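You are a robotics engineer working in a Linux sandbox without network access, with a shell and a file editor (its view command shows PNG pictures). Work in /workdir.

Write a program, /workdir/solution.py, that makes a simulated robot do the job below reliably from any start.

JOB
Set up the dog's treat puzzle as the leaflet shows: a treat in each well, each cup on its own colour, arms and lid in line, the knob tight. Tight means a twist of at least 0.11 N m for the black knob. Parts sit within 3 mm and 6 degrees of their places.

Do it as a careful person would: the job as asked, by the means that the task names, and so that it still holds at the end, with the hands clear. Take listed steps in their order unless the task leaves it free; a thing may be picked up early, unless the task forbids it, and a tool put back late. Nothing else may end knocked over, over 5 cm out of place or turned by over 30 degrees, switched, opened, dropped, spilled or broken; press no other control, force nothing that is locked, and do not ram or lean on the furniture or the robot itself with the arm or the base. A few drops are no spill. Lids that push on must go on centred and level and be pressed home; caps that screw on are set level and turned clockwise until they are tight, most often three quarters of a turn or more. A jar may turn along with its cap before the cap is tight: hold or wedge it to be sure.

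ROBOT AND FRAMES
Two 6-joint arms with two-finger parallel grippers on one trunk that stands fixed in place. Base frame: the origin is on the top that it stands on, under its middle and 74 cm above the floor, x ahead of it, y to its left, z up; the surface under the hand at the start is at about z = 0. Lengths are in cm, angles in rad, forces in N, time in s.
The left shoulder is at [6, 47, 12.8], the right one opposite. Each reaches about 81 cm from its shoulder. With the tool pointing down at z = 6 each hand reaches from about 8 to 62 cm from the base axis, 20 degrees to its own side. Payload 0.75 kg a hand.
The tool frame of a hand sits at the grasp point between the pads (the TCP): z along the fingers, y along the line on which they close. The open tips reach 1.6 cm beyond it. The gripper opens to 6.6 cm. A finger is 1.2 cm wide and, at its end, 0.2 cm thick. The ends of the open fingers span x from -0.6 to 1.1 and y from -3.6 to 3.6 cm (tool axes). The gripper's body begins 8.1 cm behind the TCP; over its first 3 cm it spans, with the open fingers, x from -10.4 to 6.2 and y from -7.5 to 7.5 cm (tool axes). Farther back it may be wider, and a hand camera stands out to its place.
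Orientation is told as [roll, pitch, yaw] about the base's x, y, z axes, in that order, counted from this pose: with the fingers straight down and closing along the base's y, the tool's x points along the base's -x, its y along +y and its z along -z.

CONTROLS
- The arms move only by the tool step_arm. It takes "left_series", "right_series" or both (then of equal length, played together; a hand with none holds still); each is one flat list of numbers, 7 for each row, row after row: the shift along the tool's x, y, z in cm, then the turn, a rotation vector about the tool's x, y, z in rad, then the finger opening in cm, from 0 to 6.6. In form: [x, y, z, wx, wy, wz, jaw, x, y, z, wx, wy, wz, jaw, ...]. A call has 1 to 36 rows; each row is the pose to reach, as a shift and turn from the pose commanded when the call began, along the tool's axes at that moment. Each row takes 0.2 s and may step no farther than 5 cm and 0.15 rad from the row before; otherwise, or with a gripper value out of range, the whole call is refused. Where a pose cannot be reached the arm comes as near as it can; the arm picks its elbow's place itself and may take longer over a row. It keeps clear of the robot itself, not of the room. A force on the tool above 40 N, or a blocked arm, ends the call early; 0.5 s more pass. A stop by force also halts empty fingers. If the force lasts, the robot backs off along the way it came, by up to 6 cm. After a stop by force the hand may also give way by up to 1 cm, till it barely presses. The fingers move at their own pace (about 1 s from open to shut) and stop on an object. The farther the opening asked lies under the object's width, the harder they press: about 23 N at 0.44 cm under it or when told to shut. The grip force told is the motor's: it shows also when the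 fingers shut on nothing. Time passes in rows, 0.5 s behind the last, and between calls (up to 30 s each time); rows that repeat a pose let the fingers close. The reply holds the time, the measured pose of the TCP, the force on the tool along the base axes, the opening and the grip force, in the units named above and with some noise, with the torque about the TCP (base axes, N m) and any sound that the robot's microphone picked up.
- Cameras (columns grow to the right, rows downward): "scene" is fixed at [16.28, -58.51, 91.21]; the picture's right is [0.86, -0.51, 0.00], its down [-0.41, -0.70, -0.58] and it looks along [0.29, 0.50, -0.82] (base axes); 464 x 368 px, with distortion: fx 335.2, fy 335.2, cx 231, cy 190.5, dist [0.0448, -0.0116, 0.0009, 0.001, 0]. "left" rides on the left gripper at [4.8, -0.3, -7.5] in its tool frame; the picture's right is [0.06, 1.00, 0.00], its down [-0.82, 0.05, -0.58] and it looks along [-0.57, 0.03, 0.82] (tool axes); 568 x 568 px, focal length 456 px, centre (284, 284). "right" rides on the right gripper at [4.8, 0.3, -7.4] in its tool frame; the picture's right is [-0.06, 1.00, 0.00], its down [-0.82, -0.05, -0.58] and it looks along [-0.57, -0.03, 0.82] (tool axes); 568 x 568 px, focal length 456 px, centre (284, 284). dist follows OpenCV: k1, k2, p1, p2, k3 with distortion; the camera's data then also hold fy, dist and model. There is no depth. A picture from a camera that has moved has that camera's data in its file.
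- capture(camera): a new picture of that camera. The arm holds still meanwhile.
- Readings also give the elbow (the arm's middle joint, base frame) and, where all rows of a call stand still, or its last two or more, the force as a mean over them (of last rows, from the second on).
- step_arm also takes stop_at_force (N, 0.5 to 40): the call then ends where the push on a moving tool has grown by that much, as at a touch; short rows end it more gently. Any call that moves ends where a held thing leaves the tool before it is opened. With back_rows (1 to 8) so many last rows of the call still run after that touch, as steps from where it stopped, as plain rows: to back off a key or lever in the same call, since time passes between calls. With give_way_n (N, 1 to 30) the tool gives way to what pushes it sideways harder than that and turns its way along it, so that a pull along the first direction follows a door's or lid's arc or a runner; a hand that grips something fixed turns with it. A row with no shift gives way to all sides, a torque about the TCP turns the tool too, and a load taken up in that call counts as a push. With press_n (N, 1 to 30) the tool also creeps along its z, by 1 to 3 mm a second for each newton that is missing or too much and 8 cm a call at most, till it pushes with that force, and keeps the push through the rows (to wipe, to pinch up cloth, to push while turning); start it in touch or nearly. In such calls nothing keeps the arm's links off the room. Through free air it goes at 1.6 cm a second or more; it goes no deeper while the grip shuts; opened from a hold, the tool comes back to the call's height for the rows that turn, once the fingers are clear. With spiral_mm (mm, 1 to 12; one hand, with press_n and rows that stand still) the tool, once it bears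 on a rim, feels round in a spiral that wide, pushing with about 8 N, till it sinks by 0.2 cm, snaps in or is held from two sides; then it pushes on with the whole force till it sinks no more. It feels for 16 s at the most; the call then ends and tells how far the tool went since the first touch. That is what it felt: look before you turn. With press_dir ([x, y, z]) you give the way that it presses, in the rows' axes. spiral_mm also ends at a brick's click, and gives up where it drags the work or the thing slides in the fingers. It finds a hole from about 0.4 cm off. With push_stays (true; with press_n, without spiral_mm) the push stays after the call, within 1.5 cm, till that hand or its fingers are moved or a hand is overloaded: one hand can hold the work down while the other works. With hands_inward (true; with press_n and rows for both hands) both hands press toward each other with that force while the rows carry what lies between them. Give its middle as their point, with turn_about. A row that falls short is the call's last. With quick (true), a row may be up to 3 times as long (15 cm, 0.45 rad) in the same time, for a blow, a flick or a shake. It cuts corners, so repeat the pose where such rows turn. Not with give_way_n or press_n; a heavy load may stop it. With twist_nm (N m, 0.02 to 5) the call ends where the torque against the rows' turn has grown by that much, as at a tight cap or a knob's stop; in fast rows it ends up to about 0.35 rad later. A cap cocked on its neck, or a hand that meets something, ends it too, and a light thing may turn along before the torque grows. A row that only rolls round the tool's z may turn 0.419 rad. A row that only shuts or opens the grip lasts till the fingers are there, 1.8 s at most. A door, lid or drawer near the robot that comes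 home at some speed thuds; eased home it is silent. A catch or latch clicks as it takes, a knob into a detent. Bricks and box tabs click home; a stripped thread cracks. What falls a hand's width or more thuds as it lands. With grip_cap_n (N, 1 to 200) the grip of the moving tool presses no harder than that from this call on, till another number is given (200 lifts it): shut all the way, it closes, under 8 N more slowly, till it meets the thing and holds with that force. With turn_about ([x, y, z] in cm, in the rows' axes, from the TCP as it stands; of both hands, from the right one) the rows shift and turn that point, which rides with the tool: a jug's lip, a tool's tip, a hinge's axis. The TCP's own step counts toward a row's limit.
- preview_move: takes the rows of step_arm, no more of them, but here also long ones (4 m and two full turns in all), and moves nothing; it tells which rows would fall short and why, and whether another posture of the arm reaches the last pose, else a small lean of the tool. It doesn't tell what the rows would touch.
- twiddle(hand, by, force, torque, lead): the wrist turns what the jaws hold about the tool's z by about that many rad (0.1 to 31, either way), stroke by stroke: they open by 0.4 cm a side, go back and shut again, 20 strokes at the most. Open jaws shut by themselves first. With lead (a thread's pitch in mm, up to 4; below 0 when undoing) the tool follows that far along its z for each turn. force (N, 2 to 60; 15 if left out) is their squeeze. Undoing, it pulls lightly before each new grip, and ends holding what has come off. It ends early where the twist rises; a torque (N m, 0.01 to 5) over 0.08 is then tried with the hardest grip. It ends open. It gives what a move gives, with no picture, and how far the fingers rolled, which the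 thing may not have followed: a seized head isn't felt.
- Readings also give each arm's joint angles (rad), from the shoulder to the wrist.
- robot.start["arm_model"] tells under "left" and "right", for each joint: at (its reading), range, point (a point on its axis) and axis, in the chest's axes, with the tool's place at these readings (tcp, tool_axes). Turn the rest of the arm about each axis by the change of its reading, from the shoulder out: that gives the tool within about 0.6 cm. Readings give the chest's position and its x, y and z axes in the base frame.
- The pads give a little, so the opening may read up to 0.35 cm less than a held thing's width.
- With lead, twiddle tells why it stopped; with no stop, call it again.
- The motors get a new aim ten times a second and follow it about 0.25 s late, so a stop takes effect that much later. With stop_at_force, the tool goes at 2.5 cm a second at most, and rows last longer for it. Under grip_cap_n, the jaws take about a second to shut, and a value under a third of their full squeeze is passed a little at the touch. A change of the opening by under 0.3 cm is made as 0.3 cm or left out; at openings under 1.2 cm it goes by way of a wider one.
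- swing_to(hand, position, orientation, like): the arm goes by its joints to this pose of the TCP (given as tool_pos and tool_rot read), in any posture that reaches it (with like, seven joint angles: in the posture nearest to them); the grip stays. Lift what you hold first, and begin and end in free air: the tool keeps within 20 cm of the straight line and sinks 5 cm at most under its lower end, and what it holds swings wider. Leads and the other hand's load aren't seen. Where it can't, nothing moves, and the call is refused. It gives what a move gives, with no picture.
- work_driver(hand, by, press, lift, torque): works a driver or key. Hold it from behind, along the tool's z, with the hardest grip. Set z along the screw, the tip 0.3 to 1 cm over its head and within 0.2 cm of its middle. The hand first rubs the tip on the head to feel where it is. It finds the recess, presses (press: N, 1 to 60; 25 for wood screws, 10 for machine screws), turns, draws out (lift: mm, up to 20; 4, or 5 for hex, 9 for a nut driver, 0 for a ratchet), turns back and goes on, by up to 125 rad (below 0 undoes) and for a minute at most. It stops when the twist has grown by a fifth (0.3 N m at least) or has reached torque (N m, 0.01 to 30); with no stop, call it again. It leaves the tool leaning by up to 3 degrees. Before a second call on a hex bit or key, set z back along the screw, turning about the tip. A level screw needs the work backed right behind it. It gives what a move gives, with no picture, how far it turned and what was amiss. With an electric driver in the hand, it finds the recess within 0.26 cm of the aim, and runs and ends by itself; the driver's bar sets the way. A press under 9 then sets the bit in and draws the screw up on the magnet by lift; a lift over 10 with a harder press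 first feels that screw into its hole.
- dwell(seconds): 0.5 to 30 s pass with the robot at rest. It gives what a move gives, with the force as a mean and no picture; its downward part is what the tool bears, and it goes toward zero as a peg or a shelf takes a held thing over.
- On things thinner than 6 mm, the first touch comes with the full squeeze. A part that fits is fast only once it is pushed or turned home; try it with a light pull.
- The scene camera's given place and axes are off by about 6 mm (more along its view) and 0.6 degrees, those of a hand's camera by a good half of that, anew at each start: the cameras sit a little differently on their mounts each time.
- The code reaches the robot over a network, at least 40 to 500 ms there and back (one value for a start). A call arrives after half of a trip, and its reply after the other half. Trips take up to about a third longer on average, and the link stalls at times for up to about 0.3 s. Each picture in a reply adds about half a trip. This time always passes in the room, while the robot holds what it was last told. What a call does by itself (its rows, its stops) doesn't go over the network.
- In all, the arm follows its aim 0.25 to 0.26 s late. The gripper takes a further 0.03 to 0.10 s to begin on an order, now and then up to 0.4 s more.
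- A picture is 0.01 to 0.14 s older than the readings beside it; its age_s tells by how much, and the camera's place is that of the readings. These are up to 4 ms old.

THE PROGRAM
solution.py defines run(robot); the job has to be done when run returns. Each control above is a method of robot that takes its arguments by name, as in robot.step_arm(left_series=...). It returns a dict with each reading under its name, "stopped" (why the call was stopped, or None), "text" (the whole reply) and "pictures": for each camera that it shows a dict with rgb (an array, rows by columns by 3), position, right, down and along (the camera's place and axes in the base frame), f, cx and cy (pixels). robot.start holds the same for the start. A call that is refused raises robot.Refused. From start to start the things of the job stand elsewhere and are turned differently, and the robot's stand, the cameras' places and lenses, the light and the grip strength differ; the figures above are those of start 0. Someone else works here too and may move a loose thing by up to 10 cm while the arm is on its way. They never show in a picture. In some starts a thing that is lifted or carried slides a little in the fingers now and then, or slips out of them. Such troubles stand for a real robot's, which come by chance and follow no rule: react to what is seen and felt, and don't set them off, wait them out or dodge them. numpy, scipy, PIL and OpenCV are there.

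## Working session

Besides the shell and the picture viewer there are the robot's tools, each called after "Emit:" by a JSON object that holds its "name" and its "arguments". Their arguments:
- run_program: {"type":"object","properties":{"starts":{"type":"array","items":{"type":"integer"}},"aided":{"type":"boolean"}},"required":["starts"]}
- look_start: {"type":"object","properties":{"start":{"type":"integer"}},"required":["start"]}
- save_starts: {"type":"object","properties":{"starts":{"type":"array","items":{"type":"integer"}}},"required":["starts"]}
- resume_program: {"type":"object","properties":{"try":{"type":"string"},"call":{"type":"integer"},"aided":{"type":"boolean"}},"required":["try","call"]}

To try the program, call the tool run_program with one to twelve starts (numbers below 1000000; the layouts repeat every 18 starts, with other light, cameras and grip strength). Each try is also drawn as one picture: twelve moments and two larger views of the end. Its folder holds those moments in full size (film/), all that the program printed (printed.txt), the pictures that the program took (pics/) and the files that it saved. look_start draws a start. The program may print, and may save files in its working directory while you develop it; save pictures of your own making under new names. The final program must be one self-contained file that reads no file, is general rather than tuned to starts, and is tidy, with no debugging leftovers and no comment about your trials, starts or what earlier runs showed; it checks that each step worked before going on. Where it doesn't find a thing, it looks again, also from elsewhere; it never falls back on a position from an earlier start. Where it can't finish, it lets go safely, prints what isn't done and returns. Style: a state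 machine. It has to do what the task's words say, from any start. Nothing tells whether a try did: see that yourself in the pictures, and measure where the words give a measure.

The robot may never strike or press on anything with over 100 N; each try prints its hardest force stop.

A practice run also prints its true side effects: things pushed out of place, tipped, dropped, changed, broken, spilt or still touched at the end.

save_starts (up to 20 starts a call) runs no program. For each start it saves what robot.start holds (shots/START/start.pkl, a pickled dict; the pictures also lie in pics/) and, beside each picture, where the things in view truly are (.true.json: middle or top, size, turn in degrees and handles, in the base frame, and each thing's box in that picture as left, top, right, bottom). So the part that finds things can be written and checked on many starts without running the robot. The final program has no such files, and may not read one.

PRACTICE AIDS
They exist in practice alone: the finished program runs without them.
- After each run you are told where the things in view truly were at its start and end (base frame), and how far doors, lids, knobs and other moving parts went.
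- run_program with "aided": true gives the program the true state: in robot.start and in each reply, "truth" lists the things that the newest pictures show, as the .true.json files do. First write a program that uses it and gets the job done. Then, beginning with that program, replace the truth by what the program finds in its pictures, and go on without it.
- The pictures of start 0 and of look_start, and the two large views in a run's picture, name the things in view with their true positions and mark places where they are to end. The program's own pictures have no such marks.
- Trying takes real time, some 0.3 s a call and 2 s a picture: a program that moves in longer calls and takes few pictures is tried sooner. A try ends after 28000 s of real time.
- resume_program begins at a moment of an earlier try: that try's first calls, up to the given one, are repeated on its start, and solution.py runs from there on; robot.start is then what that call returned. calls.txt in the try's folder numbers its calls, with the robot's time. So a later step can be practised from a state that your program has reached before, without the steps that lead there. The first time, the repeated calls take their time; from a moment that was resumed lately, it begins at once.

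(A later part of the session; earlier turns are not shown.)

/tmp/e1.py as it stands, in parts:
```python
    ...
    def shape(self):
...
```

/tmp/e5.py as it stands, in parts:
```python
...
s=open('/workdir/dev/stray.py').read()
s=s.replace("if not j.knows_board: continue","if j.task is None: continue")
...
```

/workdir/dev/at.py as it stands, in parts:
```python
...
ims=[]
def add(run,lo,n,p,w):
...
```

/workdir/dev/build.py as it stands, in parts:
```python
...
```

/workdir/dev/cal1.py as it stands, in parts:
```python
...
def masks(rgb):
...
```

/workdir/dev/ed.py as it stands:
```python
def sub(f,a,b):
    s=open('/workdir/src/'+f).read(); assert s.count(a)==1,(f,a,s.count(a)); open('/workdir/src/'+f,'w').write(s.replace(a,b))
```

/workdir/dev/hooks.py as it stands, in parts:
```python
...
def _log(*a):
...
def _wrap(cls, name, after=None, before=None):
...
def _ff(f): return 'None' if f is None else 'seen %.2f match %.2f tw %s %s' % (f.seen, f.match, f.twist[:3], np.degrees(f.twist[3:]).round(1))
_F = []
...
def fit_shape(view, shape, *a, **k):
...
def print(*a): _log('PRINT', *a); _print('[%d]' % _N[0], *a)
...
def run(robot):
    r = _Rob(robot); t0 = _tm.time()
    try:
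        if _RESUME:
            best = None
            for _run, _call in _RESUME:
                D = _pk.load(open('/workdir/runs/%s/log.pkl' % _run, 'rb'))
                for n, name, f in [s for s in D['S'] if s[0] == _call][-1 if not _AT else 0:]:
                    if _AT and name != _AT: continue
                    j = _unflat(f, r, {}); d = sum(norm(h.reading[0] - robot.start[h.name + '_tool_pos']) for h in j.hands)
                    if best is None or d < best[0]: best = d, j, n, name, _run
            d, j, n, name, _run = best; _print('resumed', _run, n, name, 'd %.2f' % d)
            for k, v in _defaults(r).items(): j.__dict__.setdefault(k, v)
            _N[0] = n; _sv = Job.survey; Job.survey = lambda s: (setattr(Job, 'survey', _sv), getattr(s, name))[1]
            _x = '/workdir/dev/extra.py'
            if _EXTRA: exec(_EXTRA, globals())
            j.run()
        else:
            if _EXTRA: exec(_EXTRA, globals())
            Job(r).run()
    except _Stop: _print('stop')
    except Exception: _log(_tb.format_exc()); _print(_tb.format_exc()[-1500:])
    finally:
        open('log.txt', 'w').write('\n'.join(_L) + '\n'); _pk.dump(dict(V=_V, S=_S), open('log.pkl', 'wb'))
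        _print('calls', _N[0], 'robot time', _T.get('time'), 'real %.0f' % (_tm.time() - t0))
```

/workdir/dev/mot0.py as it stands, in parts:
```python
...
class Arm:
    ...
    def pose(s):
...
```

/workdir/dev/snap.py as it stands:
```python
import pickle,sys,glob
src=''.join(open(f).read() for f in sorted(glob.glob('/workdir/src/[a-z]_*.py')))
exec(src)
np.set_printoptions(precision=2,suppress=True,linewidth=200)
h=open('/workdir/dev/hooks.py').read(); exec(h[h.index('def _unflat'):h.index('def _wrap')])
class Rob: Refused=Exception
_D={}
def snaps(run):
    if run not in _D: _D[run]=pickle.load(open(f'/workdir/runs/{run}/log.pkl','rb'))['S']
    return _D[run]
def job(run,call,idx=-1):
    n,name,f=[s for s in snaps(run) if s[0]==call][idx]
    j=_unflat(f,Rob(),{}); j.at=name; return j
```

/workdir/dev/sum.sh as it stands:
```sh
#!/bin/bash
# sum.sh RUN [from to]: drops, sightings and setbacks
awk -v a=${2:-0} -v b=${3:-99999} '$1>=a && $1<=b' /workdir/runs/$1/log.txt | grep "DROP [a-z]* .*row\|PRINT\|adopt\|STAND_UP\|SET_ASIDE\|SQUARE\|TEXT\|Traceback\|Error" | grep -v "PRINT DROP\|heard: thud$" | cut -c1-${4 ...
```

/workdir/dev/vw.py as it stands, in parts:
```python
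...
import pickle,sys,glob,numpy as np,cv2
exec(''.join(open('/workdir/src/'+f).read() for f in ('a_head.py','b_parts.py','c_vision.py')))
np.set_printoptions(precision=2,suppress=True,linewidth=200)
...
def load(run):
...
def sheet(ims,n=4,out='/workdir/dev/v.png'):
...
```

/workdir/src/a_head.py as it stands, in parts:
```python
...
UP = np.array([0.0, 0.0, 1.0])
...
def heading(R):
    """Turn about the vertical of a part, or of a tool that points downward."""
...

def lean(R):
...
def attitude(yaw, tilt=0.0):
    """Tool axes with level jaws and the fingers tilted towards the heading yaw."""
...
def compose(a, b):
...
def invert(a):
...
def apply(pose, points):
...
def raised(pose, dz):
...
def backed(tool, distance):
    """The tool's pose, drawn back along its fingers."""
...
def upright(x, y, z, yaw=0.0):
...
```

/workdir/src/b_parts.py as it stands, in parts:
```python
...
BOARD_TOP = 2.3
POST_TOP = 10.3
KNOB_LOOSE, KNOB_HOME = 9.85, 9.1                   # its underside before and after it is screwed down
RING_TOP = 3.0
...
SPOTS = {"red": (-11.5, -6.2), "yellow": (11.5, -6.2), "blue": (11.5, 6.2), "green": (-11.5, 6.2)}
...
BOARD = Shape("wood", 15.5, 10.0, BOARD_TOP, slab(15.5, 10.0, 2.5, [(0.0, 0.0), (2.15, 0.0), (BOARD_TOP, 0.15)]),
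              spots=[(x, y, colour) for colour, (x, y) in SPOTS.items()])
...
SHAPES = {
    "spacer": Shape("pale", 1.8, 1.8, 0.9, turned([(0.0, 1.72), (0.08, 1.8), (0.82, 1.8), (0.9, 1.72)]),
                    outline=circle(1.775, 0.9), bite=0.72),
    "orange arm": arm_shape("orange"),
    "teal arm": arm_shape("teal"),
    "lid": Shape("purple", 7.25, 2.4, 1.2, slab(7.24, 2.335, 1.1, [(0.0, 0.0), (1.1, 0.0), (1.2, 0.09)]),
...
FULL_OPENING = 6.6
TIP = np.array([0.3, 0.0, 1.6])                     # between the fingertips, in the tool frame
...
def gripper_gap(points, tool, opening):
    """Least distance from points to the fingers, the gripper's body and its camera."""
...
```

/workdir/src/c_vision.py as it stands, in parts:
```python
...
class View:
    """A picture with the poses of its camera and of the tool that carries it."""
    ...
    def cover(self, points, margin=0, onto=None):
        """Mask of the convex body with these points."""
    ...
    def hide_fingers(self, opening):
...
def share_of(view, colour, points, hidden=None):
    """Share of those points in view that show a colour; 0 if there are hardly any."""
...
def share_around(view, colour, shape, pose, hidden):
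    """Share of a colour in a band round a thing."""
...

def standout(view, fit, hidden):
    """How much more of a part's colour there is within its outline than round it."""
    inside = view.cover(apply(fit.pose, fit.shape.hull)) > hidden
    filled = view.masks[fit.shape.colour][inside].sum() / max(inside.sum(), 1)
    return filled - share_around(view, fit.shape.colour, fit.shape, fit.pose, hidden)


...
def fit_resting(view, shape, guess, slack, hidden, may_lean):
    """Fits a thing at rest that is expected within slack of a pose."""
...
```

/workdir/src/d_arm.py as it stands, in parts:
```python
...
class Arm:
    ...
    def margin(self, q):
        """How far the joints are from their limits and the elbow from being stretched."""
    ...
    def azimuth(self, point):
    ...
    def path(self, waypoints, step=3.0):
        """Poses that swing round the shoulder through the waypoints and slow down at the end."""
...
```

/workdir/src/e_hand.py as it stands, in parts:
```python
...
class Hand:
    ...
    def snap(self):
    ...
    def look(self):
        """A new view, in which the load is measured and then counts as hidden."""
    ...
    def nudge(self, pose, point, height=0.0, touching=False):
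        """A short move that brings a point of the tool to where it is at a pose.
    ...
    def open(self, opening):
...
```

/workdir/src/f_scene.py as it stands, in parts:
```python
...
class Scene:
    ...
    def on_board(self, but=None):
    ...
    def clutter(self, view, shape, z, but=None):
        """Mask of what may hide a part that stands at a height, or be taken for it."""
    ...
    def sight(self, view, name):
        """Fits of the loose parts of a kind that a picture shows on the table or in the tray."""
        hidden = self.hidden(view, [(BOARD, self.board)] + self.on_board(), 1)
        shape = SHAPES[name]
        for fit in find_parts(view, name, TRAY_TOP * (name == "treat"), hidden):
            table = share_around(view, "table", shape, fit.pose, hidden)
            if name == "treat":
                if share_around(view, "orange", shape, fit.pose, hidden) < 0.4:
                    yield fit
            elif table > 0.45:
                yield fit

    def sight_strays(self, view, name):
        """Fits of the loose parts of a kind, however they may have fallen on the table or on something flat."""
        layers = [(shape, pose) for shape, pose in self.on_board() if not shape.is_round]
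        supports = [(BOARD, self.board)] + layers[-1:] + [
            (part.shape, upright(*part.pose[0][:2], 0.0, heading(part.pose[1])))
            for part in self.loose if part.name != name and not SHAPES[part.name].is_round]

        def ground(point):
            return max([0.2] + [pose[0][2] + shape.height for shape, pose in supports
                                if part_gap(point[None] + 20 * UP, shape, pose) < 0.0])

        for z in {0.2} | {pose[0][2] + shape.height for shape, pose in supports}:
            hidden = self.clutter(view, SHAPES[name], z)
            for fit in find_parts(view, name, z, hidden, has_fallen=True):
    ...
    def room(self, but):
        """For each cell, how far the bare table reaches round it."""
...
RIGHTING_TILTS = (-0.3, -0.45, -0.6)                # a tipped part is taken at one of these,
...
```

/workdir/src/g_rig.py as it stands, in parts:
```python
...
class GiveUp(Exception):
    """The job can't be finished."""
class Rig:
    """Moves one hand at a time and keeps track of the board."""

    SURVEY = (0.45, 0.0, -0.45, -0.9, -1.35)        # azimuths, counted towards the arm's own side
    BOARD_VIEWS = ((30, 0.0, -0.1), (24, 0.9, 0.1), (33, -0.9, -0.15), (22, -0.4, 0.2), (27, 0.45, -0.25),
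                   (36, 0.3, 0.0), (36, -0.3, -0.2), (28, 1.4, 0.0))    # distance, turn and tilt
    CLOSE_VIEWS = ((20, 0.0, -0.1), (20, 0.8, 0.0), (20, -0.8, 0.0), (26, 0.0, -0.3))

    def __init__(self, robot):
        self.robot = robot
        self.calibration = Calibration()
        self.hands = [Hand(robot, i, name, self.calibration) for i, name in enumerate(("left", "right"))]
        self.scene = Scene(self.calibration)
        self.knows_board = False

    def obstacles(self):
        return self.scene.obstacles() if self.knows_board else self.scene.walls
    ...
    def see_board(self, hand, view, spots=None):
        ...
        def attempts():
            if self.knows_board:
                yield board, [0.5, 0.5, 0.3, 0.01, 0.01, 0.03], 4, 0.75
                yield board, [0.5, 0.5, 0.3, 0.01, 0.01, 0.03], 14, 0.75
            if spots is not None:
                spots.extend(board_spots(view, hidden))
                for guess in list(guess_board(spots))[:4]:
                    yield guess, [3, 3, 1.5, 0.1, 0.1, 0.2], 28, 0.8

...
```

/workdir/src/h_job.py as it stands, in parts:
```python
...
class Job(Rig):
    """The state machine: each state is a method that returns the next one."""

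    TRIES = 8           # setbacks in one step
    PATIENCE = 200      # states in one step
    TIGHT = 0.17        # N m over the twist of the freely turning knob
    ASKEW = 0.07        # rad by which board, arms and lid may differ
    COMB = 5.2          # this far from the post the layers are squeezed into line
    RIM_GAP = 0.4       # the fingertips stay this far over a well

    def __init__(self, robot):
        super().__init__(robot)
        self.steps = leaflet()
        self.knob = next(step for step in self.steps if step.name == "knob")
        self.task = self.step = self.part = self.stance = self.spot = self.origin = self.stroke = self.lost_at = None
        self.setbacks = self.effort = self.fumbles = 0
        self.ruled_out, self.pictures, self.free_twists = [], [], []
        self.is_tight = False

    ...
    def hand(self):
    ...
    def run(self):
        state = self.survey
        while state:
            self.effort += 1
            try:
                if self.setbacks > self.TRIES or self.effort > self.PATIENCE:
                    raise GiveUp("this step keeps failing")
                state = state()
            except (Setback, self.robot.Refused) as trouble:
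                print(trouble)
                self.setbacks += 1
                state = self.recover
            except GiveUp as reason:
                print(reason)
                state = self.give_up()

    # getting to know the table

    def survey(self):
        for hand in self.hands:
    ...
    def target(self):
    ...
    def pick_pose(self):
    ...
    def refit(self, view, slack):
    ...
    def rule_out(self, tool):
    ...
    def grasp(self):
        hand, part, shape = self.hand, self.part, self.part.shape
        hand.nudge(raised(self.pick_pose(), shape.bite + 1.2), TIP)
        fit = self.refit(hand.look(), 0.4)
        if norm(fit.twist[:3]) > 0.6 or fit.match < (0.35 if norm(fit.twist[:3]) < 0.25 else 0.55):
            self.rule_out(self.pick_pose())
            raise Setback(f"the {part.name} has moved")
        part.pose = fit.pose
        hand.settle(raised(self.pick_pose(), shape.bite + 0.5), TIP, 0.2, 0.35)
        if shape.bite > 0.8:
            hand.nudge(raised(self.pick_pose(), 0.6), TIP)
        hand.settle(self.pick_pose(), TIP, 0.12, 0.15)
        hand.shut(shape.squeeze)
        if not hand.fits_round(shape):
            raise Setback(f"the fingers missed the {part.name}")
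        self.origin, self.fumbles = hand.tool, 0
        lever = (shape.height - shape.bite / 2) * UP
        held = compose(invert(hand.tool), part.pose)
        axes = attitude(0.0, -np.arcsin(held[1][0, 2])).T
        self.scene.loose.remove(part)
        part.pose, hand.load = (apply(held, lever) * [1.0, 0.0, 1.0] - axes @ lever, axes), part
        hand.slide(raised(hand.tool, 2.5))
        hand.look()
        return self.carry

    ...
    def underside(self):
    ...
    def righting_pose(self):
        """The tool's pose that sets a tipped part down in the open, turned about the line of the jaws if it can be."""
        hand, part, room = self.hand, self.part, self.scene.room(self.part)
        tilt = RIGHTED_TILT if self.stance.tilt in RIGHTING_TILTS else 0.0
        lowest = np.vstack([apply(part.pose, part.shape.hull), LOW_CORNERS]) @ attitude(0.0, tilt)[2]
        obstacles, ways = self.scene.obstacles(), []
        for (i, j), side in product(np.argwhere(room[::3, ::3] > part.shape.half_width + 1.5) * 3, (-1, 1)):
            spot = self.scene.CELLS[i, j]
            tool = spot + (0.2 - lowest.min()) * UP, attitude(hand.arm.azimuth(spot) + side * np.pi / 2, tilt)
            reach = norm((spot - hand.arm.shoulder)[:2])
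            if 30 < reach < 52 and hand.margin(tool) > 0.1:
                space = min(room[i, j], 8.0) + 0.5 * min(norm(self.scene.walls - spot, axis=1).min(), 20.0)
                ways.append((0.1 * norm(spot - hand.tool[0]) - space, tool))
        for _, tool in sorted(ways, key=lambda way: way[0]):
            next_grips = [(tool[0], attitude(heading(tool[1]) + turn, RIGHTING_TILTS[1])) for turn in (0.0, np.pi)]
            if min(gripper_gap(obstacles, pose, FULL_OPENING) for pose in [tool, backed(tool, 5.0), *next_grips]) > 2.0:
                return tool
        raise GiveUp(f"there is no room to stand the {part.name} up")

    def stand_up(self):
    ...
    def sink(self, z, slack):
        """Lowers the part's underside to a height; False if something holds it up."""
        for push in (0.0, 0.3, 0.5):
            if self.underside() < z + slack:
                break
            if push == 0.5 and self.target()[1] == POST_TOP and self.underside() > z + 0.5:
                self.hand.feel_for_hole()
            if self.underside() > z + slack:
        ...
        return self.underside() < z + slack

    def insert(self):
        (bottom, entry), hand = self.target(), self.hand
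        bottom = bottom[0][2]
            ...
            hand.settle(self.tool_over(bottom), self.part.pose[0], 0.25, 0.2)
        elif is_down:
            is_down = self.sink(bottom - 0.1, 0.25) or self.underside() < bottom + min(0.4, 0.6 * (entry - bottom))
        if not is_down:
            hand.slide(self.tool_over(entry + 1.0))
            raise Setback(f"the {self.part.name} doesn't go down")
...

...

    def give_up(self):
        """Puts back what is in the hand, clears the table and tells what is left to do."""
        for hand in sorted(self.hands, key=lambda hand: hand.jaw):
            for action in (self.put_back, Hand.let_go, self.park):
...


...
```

```bash
cd /workdir; cat > /tmp/e.py <<'E'
import sys; sys.path.insert(0,'/workdir/dev')
from ed import sub
J='h_job.py'
sub(J,'''            if push == 0.5 and self.target()[1] == POST_TOP and self.underside() > z + 0.5:
''','''            if push == 0.5 and self.target()[1] == POST_TOP and self.underside() > min(z + 0.5, POST_TOP - 0.25):
''')
sub(J,'''    def insert(self):
''','''    def is_on_thread(self):
        """The knob sinks so little onto the post that only the camera can tell."""
        view = self.hand.look()
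        fit = fit_shape(view, BOARD, self.scene.board, self.BOARD_DOUBT, 14, pivot=view.tool[0],
                        hidden=self.scene.hidden(view, self.scene.on_board()))
        knob = compose(invert(fit.pose), compose(view.tool, self.part.pose))[0]
        return norm(knob[:2]) < 0.3 and knob[2] < (KNOB_LOOSE + POST_TOP) / 2 + 0.04

    def insert(self):
''')
sub(J,'''        elif is_down:
            is_down = self.sink(bottom - 0.1, 0.25) or self.underside() < bottom + min(0.4, 0.6 * (entry - bottom))
''','''        elif is_down:
            self.sink(bottom - 0.1, 0.25)
            is_down = self.is_on_thread() if bottom == KNOB_LOOSE else self.underside() < bottom + 0.4
''')
sub('g_rig.py','''                yield board, [0.5, 0.5, 0.3, 0.01, 0.01, 0.03], 4, 0.75
                yield board, [0.5, 0.5, 0.3, 0.01, 0.01, 0.03], 14, 0.75
''','''                yield board, self.BOARD_DOUBT, 4, 0.75
                yield board, self.BOARD_DOUBT, 14, 0.75
''')
sub('g_rig.py','''(26, 0.0, -0.3))
''','''(26, 0.0, -0.3))
    BOARD_DOUBT = (0.5, 0.5, 0.3, 0.01, 0.01, 0.03)
''')
# a failed grasp is not tried the same way again
sub(J,'''        hand.nudge(raised(self.pick_pose(), shape.bite + 1.2), TIP)
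        fit = self.refit(hand.look(), 0.4)
        if norm(fit.twist[:3]) > 0.6 or fit.match < (0.35 if norm(fit.twist[:3]) < 0.25 else 0.55):
            self.rule_out(self.pick_pose())
''','''        self.rule_out(self.pick_pose())             # unless it works
        hand.nudge(raised(self.pick_pose(), shape.bite + 1.2), TIP)
        fit = self.refit(hand.look(), 0.4)
        if norm(fit.twist[:3]) > 0.6 or fit.match < (0.35 if norm(fit.twist[:3]) < 0.25 else 0.55):
''')
sub(J,'''        self.origin, self.fumbles = hand.tool, 0
''','''        self.ruled_out.pop()
        self.origin, self.fumbles = hand.tool, 0
''')
sub(J,'''                state = self.give_up()
''','''                state = self.start_afresh if self.fresh_starts < self.FRESH_STARTS else self.give_up()
                self.setbacks = self.effort = 0
''')
sub(J,'''    PATIENCE = 200      # states in one step
''','''    PATIENCE = 200      # states in one step
    FRESH_STARTS = 2    # new surveys when a step leads nowhere
''')
sub(J,'''        self.setbacks = self.effort = self.fumbles = 0
''','''        self.setbacks = self.effort = self.fumbles = self.fresh_starts = 0
''')
sub(J,'''    def give_up(self):
        """Puts back what is in the hand, clears the table and tells what is left to do."""
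        for hand''','''    def clear_hands(self):
        """Puts back what is in the hand and moves both hands away."""
        for hand''')
sub(J,'''                    print(trouble)
        left = [''','''                    print(trouble)

    def start_afresh(self):
        self.clear_hands()
        self.task, self.lost_at, self.fresh_starts = None, None, self.fresh_starts + 1
        return self.survey

    def give_up(self):
        self.clear_hands()
        left = [''')
# more ways to stand a part up
sub(J,'''        for (i, j), side in product(np.argwhere(room[::3, ::3] > part.shape.half_width + 1.5) * 3, (-1, 1)):
            spot = self.scene.CELLS[i, j]
            tool = spot + (0.2 - lowest.min()) * UP, attitude(hand.arm.azimuth(spot) + side * np.pi / 2, tilt)
            reach = norm((spot - hand.arm.shoulder)[:2])
            if 30 < reach < 52 and hand.margin(tool) > 0.1:
                space = min(room[i, j], 8.0) + 0.5 * min(norm(self.scene.walls - spot, axis=1).min(), 20.0)
                ways.append((0.1 * norm(spot - hand.tool[0]) - space, tool))
        for _, tool in sorted(ways, key=lambda way: way[0]):
            next_grips = [(tool[0], attitude(heading(tool[1]) + turn, RIGHTING_TILTS[1])) for turn in (0.0, np.pi)]
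            if min(gripper_gap(obstacles, pose, FULL_OPENING) for pose in [tool, backed(tool, 5.0), *next_grips]) > 2.0:
                return tool
        raise GiveUp(f"there is no room to stand the {part.name} up")
''','''        for (i, j), turn in product(np.argwhere(room[::3, ::3] > part.shape.half_width + 1.0) * 3, (-2, 2, -1, 1, 0)):
            spot = self.scene.CELLS[i, j]
            tool = spot + (0.2 - lowest.min()) * UP, attitude(hand.arm.azimuth(spot) + turn * np.pi / 4, tilt)
            if 28 < norm((spot - hand.arm.shoulder)[:2]) < 54 and hand.margin(tool) > 0.1:
                space = min(room[i, j], 8.0) + 0.5 * min(norm(self.scene.walls - spot, axis=1).min(), 20.0)
                ways.append((0.1 * norm(spot - hand.tool[0]) - space - 3.0 * abs(turn), tool))
        best = np.inf, None
        for cost, tool in sorted(ways, key=lambda way: way[0]):
            if cost > best[0]:
                break
            next_grips = [(tool[0], attitude(heading(tool[1]) + turn, RIGHTING_TILTS[1])) for turn in (0.0, np.pi)]
            gaps = [gripper_gap(obstacles, pose, FULL_OPENING) for pose in (tool, backed(tool, 5.0), *next_grips)]
            cost += 3.0 * np.clip(2.0 - np.array(gaps), 0.0, 2.0).sum()
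            if min(gaps[:2]) > 0.8 and cost < best[0]:
                best = cost, tool
        if best[1] is None:
            raise GiveUp(f"there is no room to stand the {part.name} up")
        return best[1]
''')
E
python3 /tmp/e.py; cat >> dev/hooks.py <<'E'
_wrap(Job, 'is_on_thread', lambda j, o, b: _log('  thread', o, _ff(_F[0]), 'knob', compose(invert(_F[0].pose), compose(j.hand.tool, j.part.pose))[0], 'reading %.2f' % j.underside()))
_wrap(Hand, 'feel_for_hole', lambda h, o, b: _log('  spiral'))
E
cat dev/stray.py; dev/sum.sh 029_start3 650 760 | head
```

```text
"""stray.py RUN [name-filter] [from to step]: what sight_strays finds in recorded views"""
import sys,time
exec(open('/workdir/dev/snap.py').read())
from vw import load
SO={}; run=sys.argv[1]; R=load(run); S=snaps(run)
lo,hi,st=map(int,sys.argv[2:5]); only=sys.argv[5:] 
for c in [c for c in R if lo<=c<=hi][::st]:
    r=R[c]; n=max(s[0] for s in S if s[0]<c); j=job(run,n)
    if j.task is None: continue
    v=View(dict(r['pic'],rgb=cv2.imread(r['file'])[...,::-1].copy()),r['gains'],r['reading'],r['tool'],r['camera']); v.hide_fingers(r['opening'])
    h=[h for h in j.hands if h.name==r['hand']][0]
    if h.load or j.at in('grasp','grip_knob','release'): continue
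    t=time.time(); out=[]
    for name in only or SHAPES:
        for f in j.scene.sight_strays(v,name):
            known=[p for p in j.scene.loose if p.name==name and norm(p.pose[0]-f.pose[0])<1.5]
            so=standout(v,f,j.scene.clutter(v,SHAPES[name],f.pose[0][2])); SO.setdefault(name,[]).append(round(so,2)) if known else 0
            if only or not known or f.shape.is_tipped or lean(f.pose[1])>.03:
                out.append('%s%s %s %s m%.2f s%.2f lean %.0f so %.2f'%('' if known else 'NEW ',name,'' if not f.shape.is_tipped else 'head' if f.shape.is_round else 'side',f.pose[0].round(1),f.match,f.seen,np.degrees(lean(f.pose[1])),so))
    if out or only: print(c,j.at,'%.1fs'%(time.time()-t),' | '.join(out))
print({k:(len(x),float(min(x))) for k,x in SO.items()})
 656 DROP yellow cup on its colour row 18 of 20 tilt 0.0 from [ 45.91 -12.67  11.93]
 668 PRINT the yellow cup doesn't sit on its colour
 755 PRINT no yellow cup can be found
 756 PRINT Not done: yellow cup on its colour; blue cup on its colour; green cup on its colour
```

```bash
cd /workdir; python3 - <<'E'
import sys; sys.path.insert(0,'/workdir/dev')
from ed import sub
sub('h_job.py','''            is_down = self.is_on_thread() if bottom == KNOB_LOOSE else self.underside() < bottom + 0.4
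''','''            is_down = self.is_on_thread() if self.step is self.knob and not self.spot else self.underside() < bottom + 0.4
''')
E
awk '$1>=656 && $1<=690' runs/029_start3/log.txt | grep "cup\|[A-Z][A-Z][A-Z][A-Z]" | cut -c1-150; python3 - <<'E'
import sys; sys.path.insert(0,'/workdir/dev')
from at import *
import at
add('029_start3',659,10,(45.5,-12.3,4),14); sheet(at.ims,5)
E
```

```text
 656 DROP yellow cup on its colour row 18 of 20 tilt 0.0 from [ 45.91 -12.67  11.93]
 657    TEXT step_arm heard: thud
 657 PRINT DROP yellow cup
 657 RECOVER  
 659 CHECK  
 660   inspect yellow cup seen 0.22 match 0.00 off [0. 0. 0.] yaw 0.0 +-57.3
 662   inspect yellow cup seen 0.27 match 0.00 off [0. 0. 0.] yaw 0.0 +-57.3
 664   inspect yellow cup seen 0.30 match 0.06 off [-0.03  0.09  0.01] yaw 0.0 +-42.6
 666   inspect yellow cup seen 0.32 match 0.21 off [0.05 0.07 0.  ] yaw 0.0 +-16.1
 668   inspect yellow cup seen 0.28 match 0.24 off [ 0.19 -0.09  0.02] yaw 0.0 +-21.2
 668 PRINT the yellow cup doesn't sit on its colour
 668 RECOVER  
 670 NEXT_STEP  
 670 LOCATE yellow cup on its colour 
 679   board right FAIL seen 0.25 match 0.75 tw [-0.1   0.04 -0.03] [ 0.  -0.4 -0.1] slack 0.037 strain 1 [33.82 -8.77] 11.7
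```

View /workdir/dev/v.png

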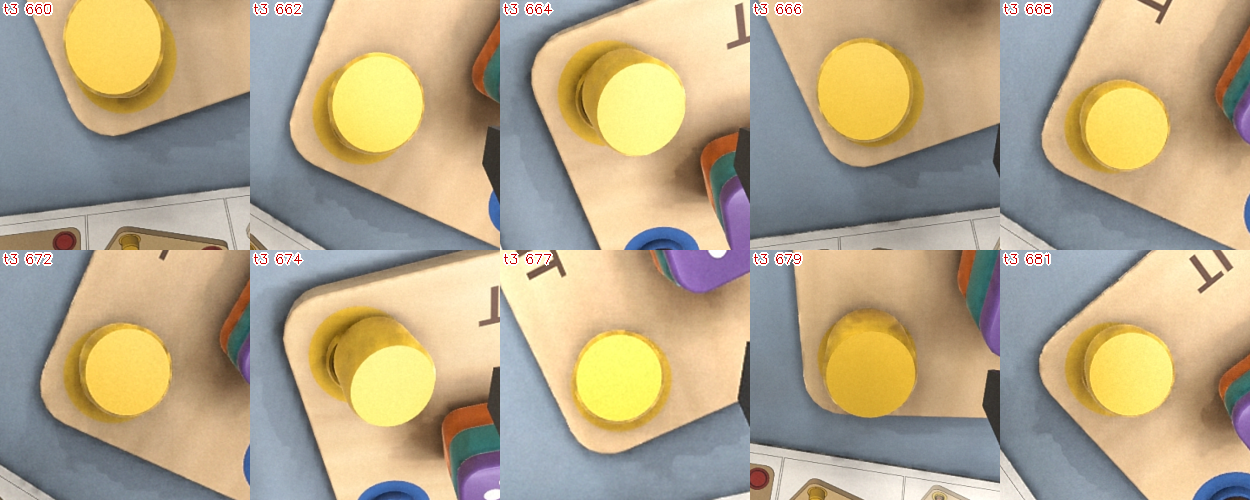

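```bash
cd /workdir; cat > /tmp/t.py <<'E'
import sys,time; sys.path.insert(0,'/workdir/dev')
exec(open('/workdir/dev/snap.py').read())
from vw import load,draw,sheet
def perched(sc,view,name):
    shape=SHAPES[name]; plain=replace(shape,colour=None); x,y=SPOTS[shape.colour]
    hidden=sc.clutter(view,plain,RING_TOP); best=None
    for dx,dy in product(np.linspace(-3.5,3.5,11),repeat=2):
        guess=compose(sc.board,upright(x+dx,y+dy,RING_TOP))
        if share_of(view,shape.colour,apply(guess,shape.top*[.8,.8,1]),hidden)>0.9:
            fit=fit_resting(view,plain,guess,0.5,hidden,True)
            inside=view.cover(apply(fit.pose,shape.hull))>hidden
            filled=view.masks[shape.colour][inside].mean()
            if fit.seen>.65 and filled>.9 and (best is None or fit.match>best[0].match): best=fit,filled
    return best
for run,lo,hi,name in (('029_start3',660,690,'yellow cup'),('029_start3',660,684,'blue cup'),('030_start100',560,630,'green cup'),('030_start104',590,678,'green cup')):
  R=load(run); S=snaps(run)
  for c in [c for c in R if lo<=c<=hi]:
    r=R[c]; n=max(s[0] for s in S if s[0]<c); j=job(run,n)
    if any(h.load for h in j.hands): continue
    j.scene.placed={s:p for s,p in j.scene.placed.items() if s.name!=name}
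    v=View(dict(r['pic'],rgb=cv2.imread(r['file'])[...,::-1].copy()),r['gains'],r['reading'],r['tool'],r['camera']); v.hide_fingers(r['opening'])
    t=time.time(); b=perched(j.scene,v,name)
    if b: print(run,c,name,'%.1fs'%(time.time()-t),'m %.2f s %.2f fill %.2f'%(b[0].match,b[0].seen,b[1]),apply(invert(j.scene.board),b[0].pose[0])-[*SPOTS[name.split()[0]],0],'lean %.0f'%np.degrees(lean(b[0].pose[1])))
E
python3 /tmp/t.py
```

```text
029_start3 660 yellow cup 0.0s m 0.63 s 0.87 fill 0.99 [-0.93 -0.    3.22] lean 4
029_start3 662 yellow cup 0.0s m 0.95 s 0.93 fill 0.99 [-1.28  0.31  1.64] lean 3
029_start3 664 yellow cup 0.0s m 0.94 s 0.82 fill 0.98 [-0.89 -0.06  2.63] lean 10
029_start3 666 yellow cup 0.0s m 0.97 s 1.00 fill 0.98 [-1.03 -0.51  1.75] lean 6
029_start3 668 yellow cup 0.0s m 0.63 s 1.00 fill 0.96 [-0.63 -0.38  3.18] lean 11
029_start3 672 yellow cup 0.0s m 0.91 s 0.93 fill 0.95 [-1.    0.42  1.69] lean 7
029_start3 674 yellow cup 0.0s m 0.98 s 0.82 fill 0.97 [-0.95  0.02  2.57] lean 10
029_start3 677 yellow cup 0.0s m 0.90 s 1.00 fill 0.97 [-0.92 -0.11  2.48] lean 10
029_start3 681 yellow cup 0.0s m 0.83 s 0.98 fill 0.96 [-1.11 -0.19  2.81] lean 8
029_start3 689 yellow cup 0.0s m 0.92 s 1.00 fill 0.90 [-1.63 -0.61  3.21] lean 9
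030_start100 623 green cup 0.0s m 0.78 s 1.00 fill 0.95 [-0.34  0.59  3.39] lean 5
030_start104 661 green cup 0.0s m 0.83 s 0.70 fill 0.98 [-0.18 -0.28  2.32] lean 7
030_start104 671 green cup 0.0s m 0.62 s 1.00 fill 0.92 [ 0.77 -0.33  3.16] lean 5
```

```bash
cd /workdir; cat > /tmp/e.py <<'E'
import sys; sys.path.insert(0,'/workdir/dev')
from ed import sub
F='f_scene.py'
sub(F,'''                    yield fit

    def sightings(''','''                    yield fit
        if SHAPES[name].colour in SPOTS:
            yield from self.sight_perched(view, SHAPES[name])

    def sight_perched(self, view, cup):
        """Fits of a cup that has come down on its own colour, from which only the shading sets it off."""
        plain, (x, y) = replace(cup, colour=None), SPOTS[cup.colour]
        hidden = self.clutter(view, plain, RING_TOP)
        for dx, dy in product(np.linspace(-3.5, 3.5, 11), repeat=2):
            guess = compose(self.board, upright(x + dx, y + dy, RING_TOP))
            if share_of(view, cup.colour, apply(guess, cup.top * [0.8, 0.8, 1.0]), hidden) > 0.9:
                fit = fit_resting(view, plain, guess, 0.5, hidden, may_lean=True)
                is_filled = share_within(view, cup.colour, cup, fit.pose, hidden) > 0.92
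                if is_filled and fit.seen > 0.65 and fit.match > 0.8 and fit.pose[0][2] > BOARD_TOP - 0.1:
                    yield fit

    def sightings(''')
sub('c_vision.py','''def standout(view, fit, hidden):
    """How much more of a part's colour there is within its outline than round it."""
    inside = view.cover(apply(fit.pose, fit.shape.hull)) > hidden
    filled = view.masks[fit.shape.colour][inside].sum() / max(inside.sum(), 1)
    return filled - share_around(view, fit.shape.colour, fit.shape, fit.pose, hidden)
''','''def share_within(view, colour, shape, pose, hidden):
    inside = view.cover(apply(pose, shape.hull)) > hidden
    return view.masks[colour][inside].sum() / max(inside.sum(), 1)


def standout(view, fit, hidden):
    """How much more of a part's colour there is within its outline than round it."""
    thing = fit.shape.colour, fit.shape, fit.pose
    return share_within(view, *thing, hidden) - share_around(view, *thing, hidden)
''')
sub('h_job.py','''        self.scene.loose.remove(part)
''','''        self.scene.loose.remove(part)
        part.shape = shape if shape.is_tipped else SHAPES[part.name]
''')
E
python3 /tmp/e.py; python3 dev/build.py; python3 dev/stray.py 029_start3 670 700 1 "yellow cup" | cut -c1-200; python3 dev/stray.py 029_start14 86 110 1 spacer | cut -c1-200; python3 dev/stray.py 030_start103 84 100 1 "orange arm" | cut -c1-200; python3 dev/stray.py 029_start5 333 342 1 knob;  python3 dev/stray.py 029_start1 320 330 1 knob
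```

```text
2238 lines
90 locate 0.0s NEW spacer  [31.8 32.8  2.4] m1.00 s1.00 lean 0 so 0.83
{}
84 approach 0.1s NEW orange arm  [ 9.2 24.4  0.1] m0.99 s0.91 lean 0 so 0.99
87 approach 0.2s 
91 locate 0.1s NEW orange arm  [ 7.2 23.9  0.1] m0.97 s0.92 lean 0 so 0.98
93 locate 0.1s NEW orange arm  [ 7.2 23.9  0.1] m0.95 s0.97 lean 0 so 0.98
96 locate 0.2s NEW orange arm  [ 7.3 23.9  0. ] m1.00 s1.00 lean 0 so 0.98
98 locate 0.1s NEW orange arm  [ 7.3 23.9  0. ] m1.00 s0.90 lean 0 so 0.98
100 locate 0.0s 
{}
335 locate 0.3s NEW knob head [40.8 31.8  0.3] m1.00 s1.00 lean 0 so 1.00
338 approach 0.2s knob head [40.8 31.9  0.4] m1.00 s1.00 lean 0 so 0.97
{'knob': (1, 0.97)}
320 locate 0.0s 
322 locate 0.4s 
324 locate 0.2s NEW knob side [43.6 25.3  0.1] m0.98 s1.00 lean 0 so 0.83
327 approach 0.5s knob head [43.8 25.2  0.2] m1.00 s1.00 lean 0 so 0.88
{'knob': (1, 0.88)}Traceback (most recent call last):
  File "/workdir/dev/stray.py", line 17, in <module>
    so=standout(v,f,j.scene.clutter(v,SHAPES[name],f.pose[0][2])); SO.setdefault(name,[]).append(round(so,2)) if known else 0
  File "<string>", line 496, in standout
  File "<string>", line 490, in share_within
KeyError: None
```

```bash
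cd /workdir; sed -i 's/so=standout(v,f,j.scene.clutter(v,SHAPES\[name\],f.pose\[0\]\[2\]))/so=standout(v,f,j.scene.clutter(v,SHAPES[name],f.pose[0][2])) if f.shape.colour else -1/' dev/stray.py; python3 dev/stray.py 029_start3 670 682 1 "yellow cup" | cut -c1-160
```

```text
672 locate 0.0s NEW yellow cup  [ 45.3 -13.1   3.8] m0.85 s1.00 lean 10 so -1.00
674 locate 0.2s NEW yellow cup  [ 45.5 -12.6   2.6] m0.98 s0.82 lean 10 so -1.00
677 locate 0.0s NEW yellow cup  [ 45.5 -13.1   3. ] m0.85 s1.00 lean 9 so -1.00 | NEW yellow cup  [ 45.5 -12.7   2.5] m0.90 s1.00 lean 10 so -1.00
679 locate 0.0s 
681 locate 0.0s NEW yellow cup  [ 45.4 -12.8   2.8] m0.83 s0.98 lean 8 so -1.00
{}
```

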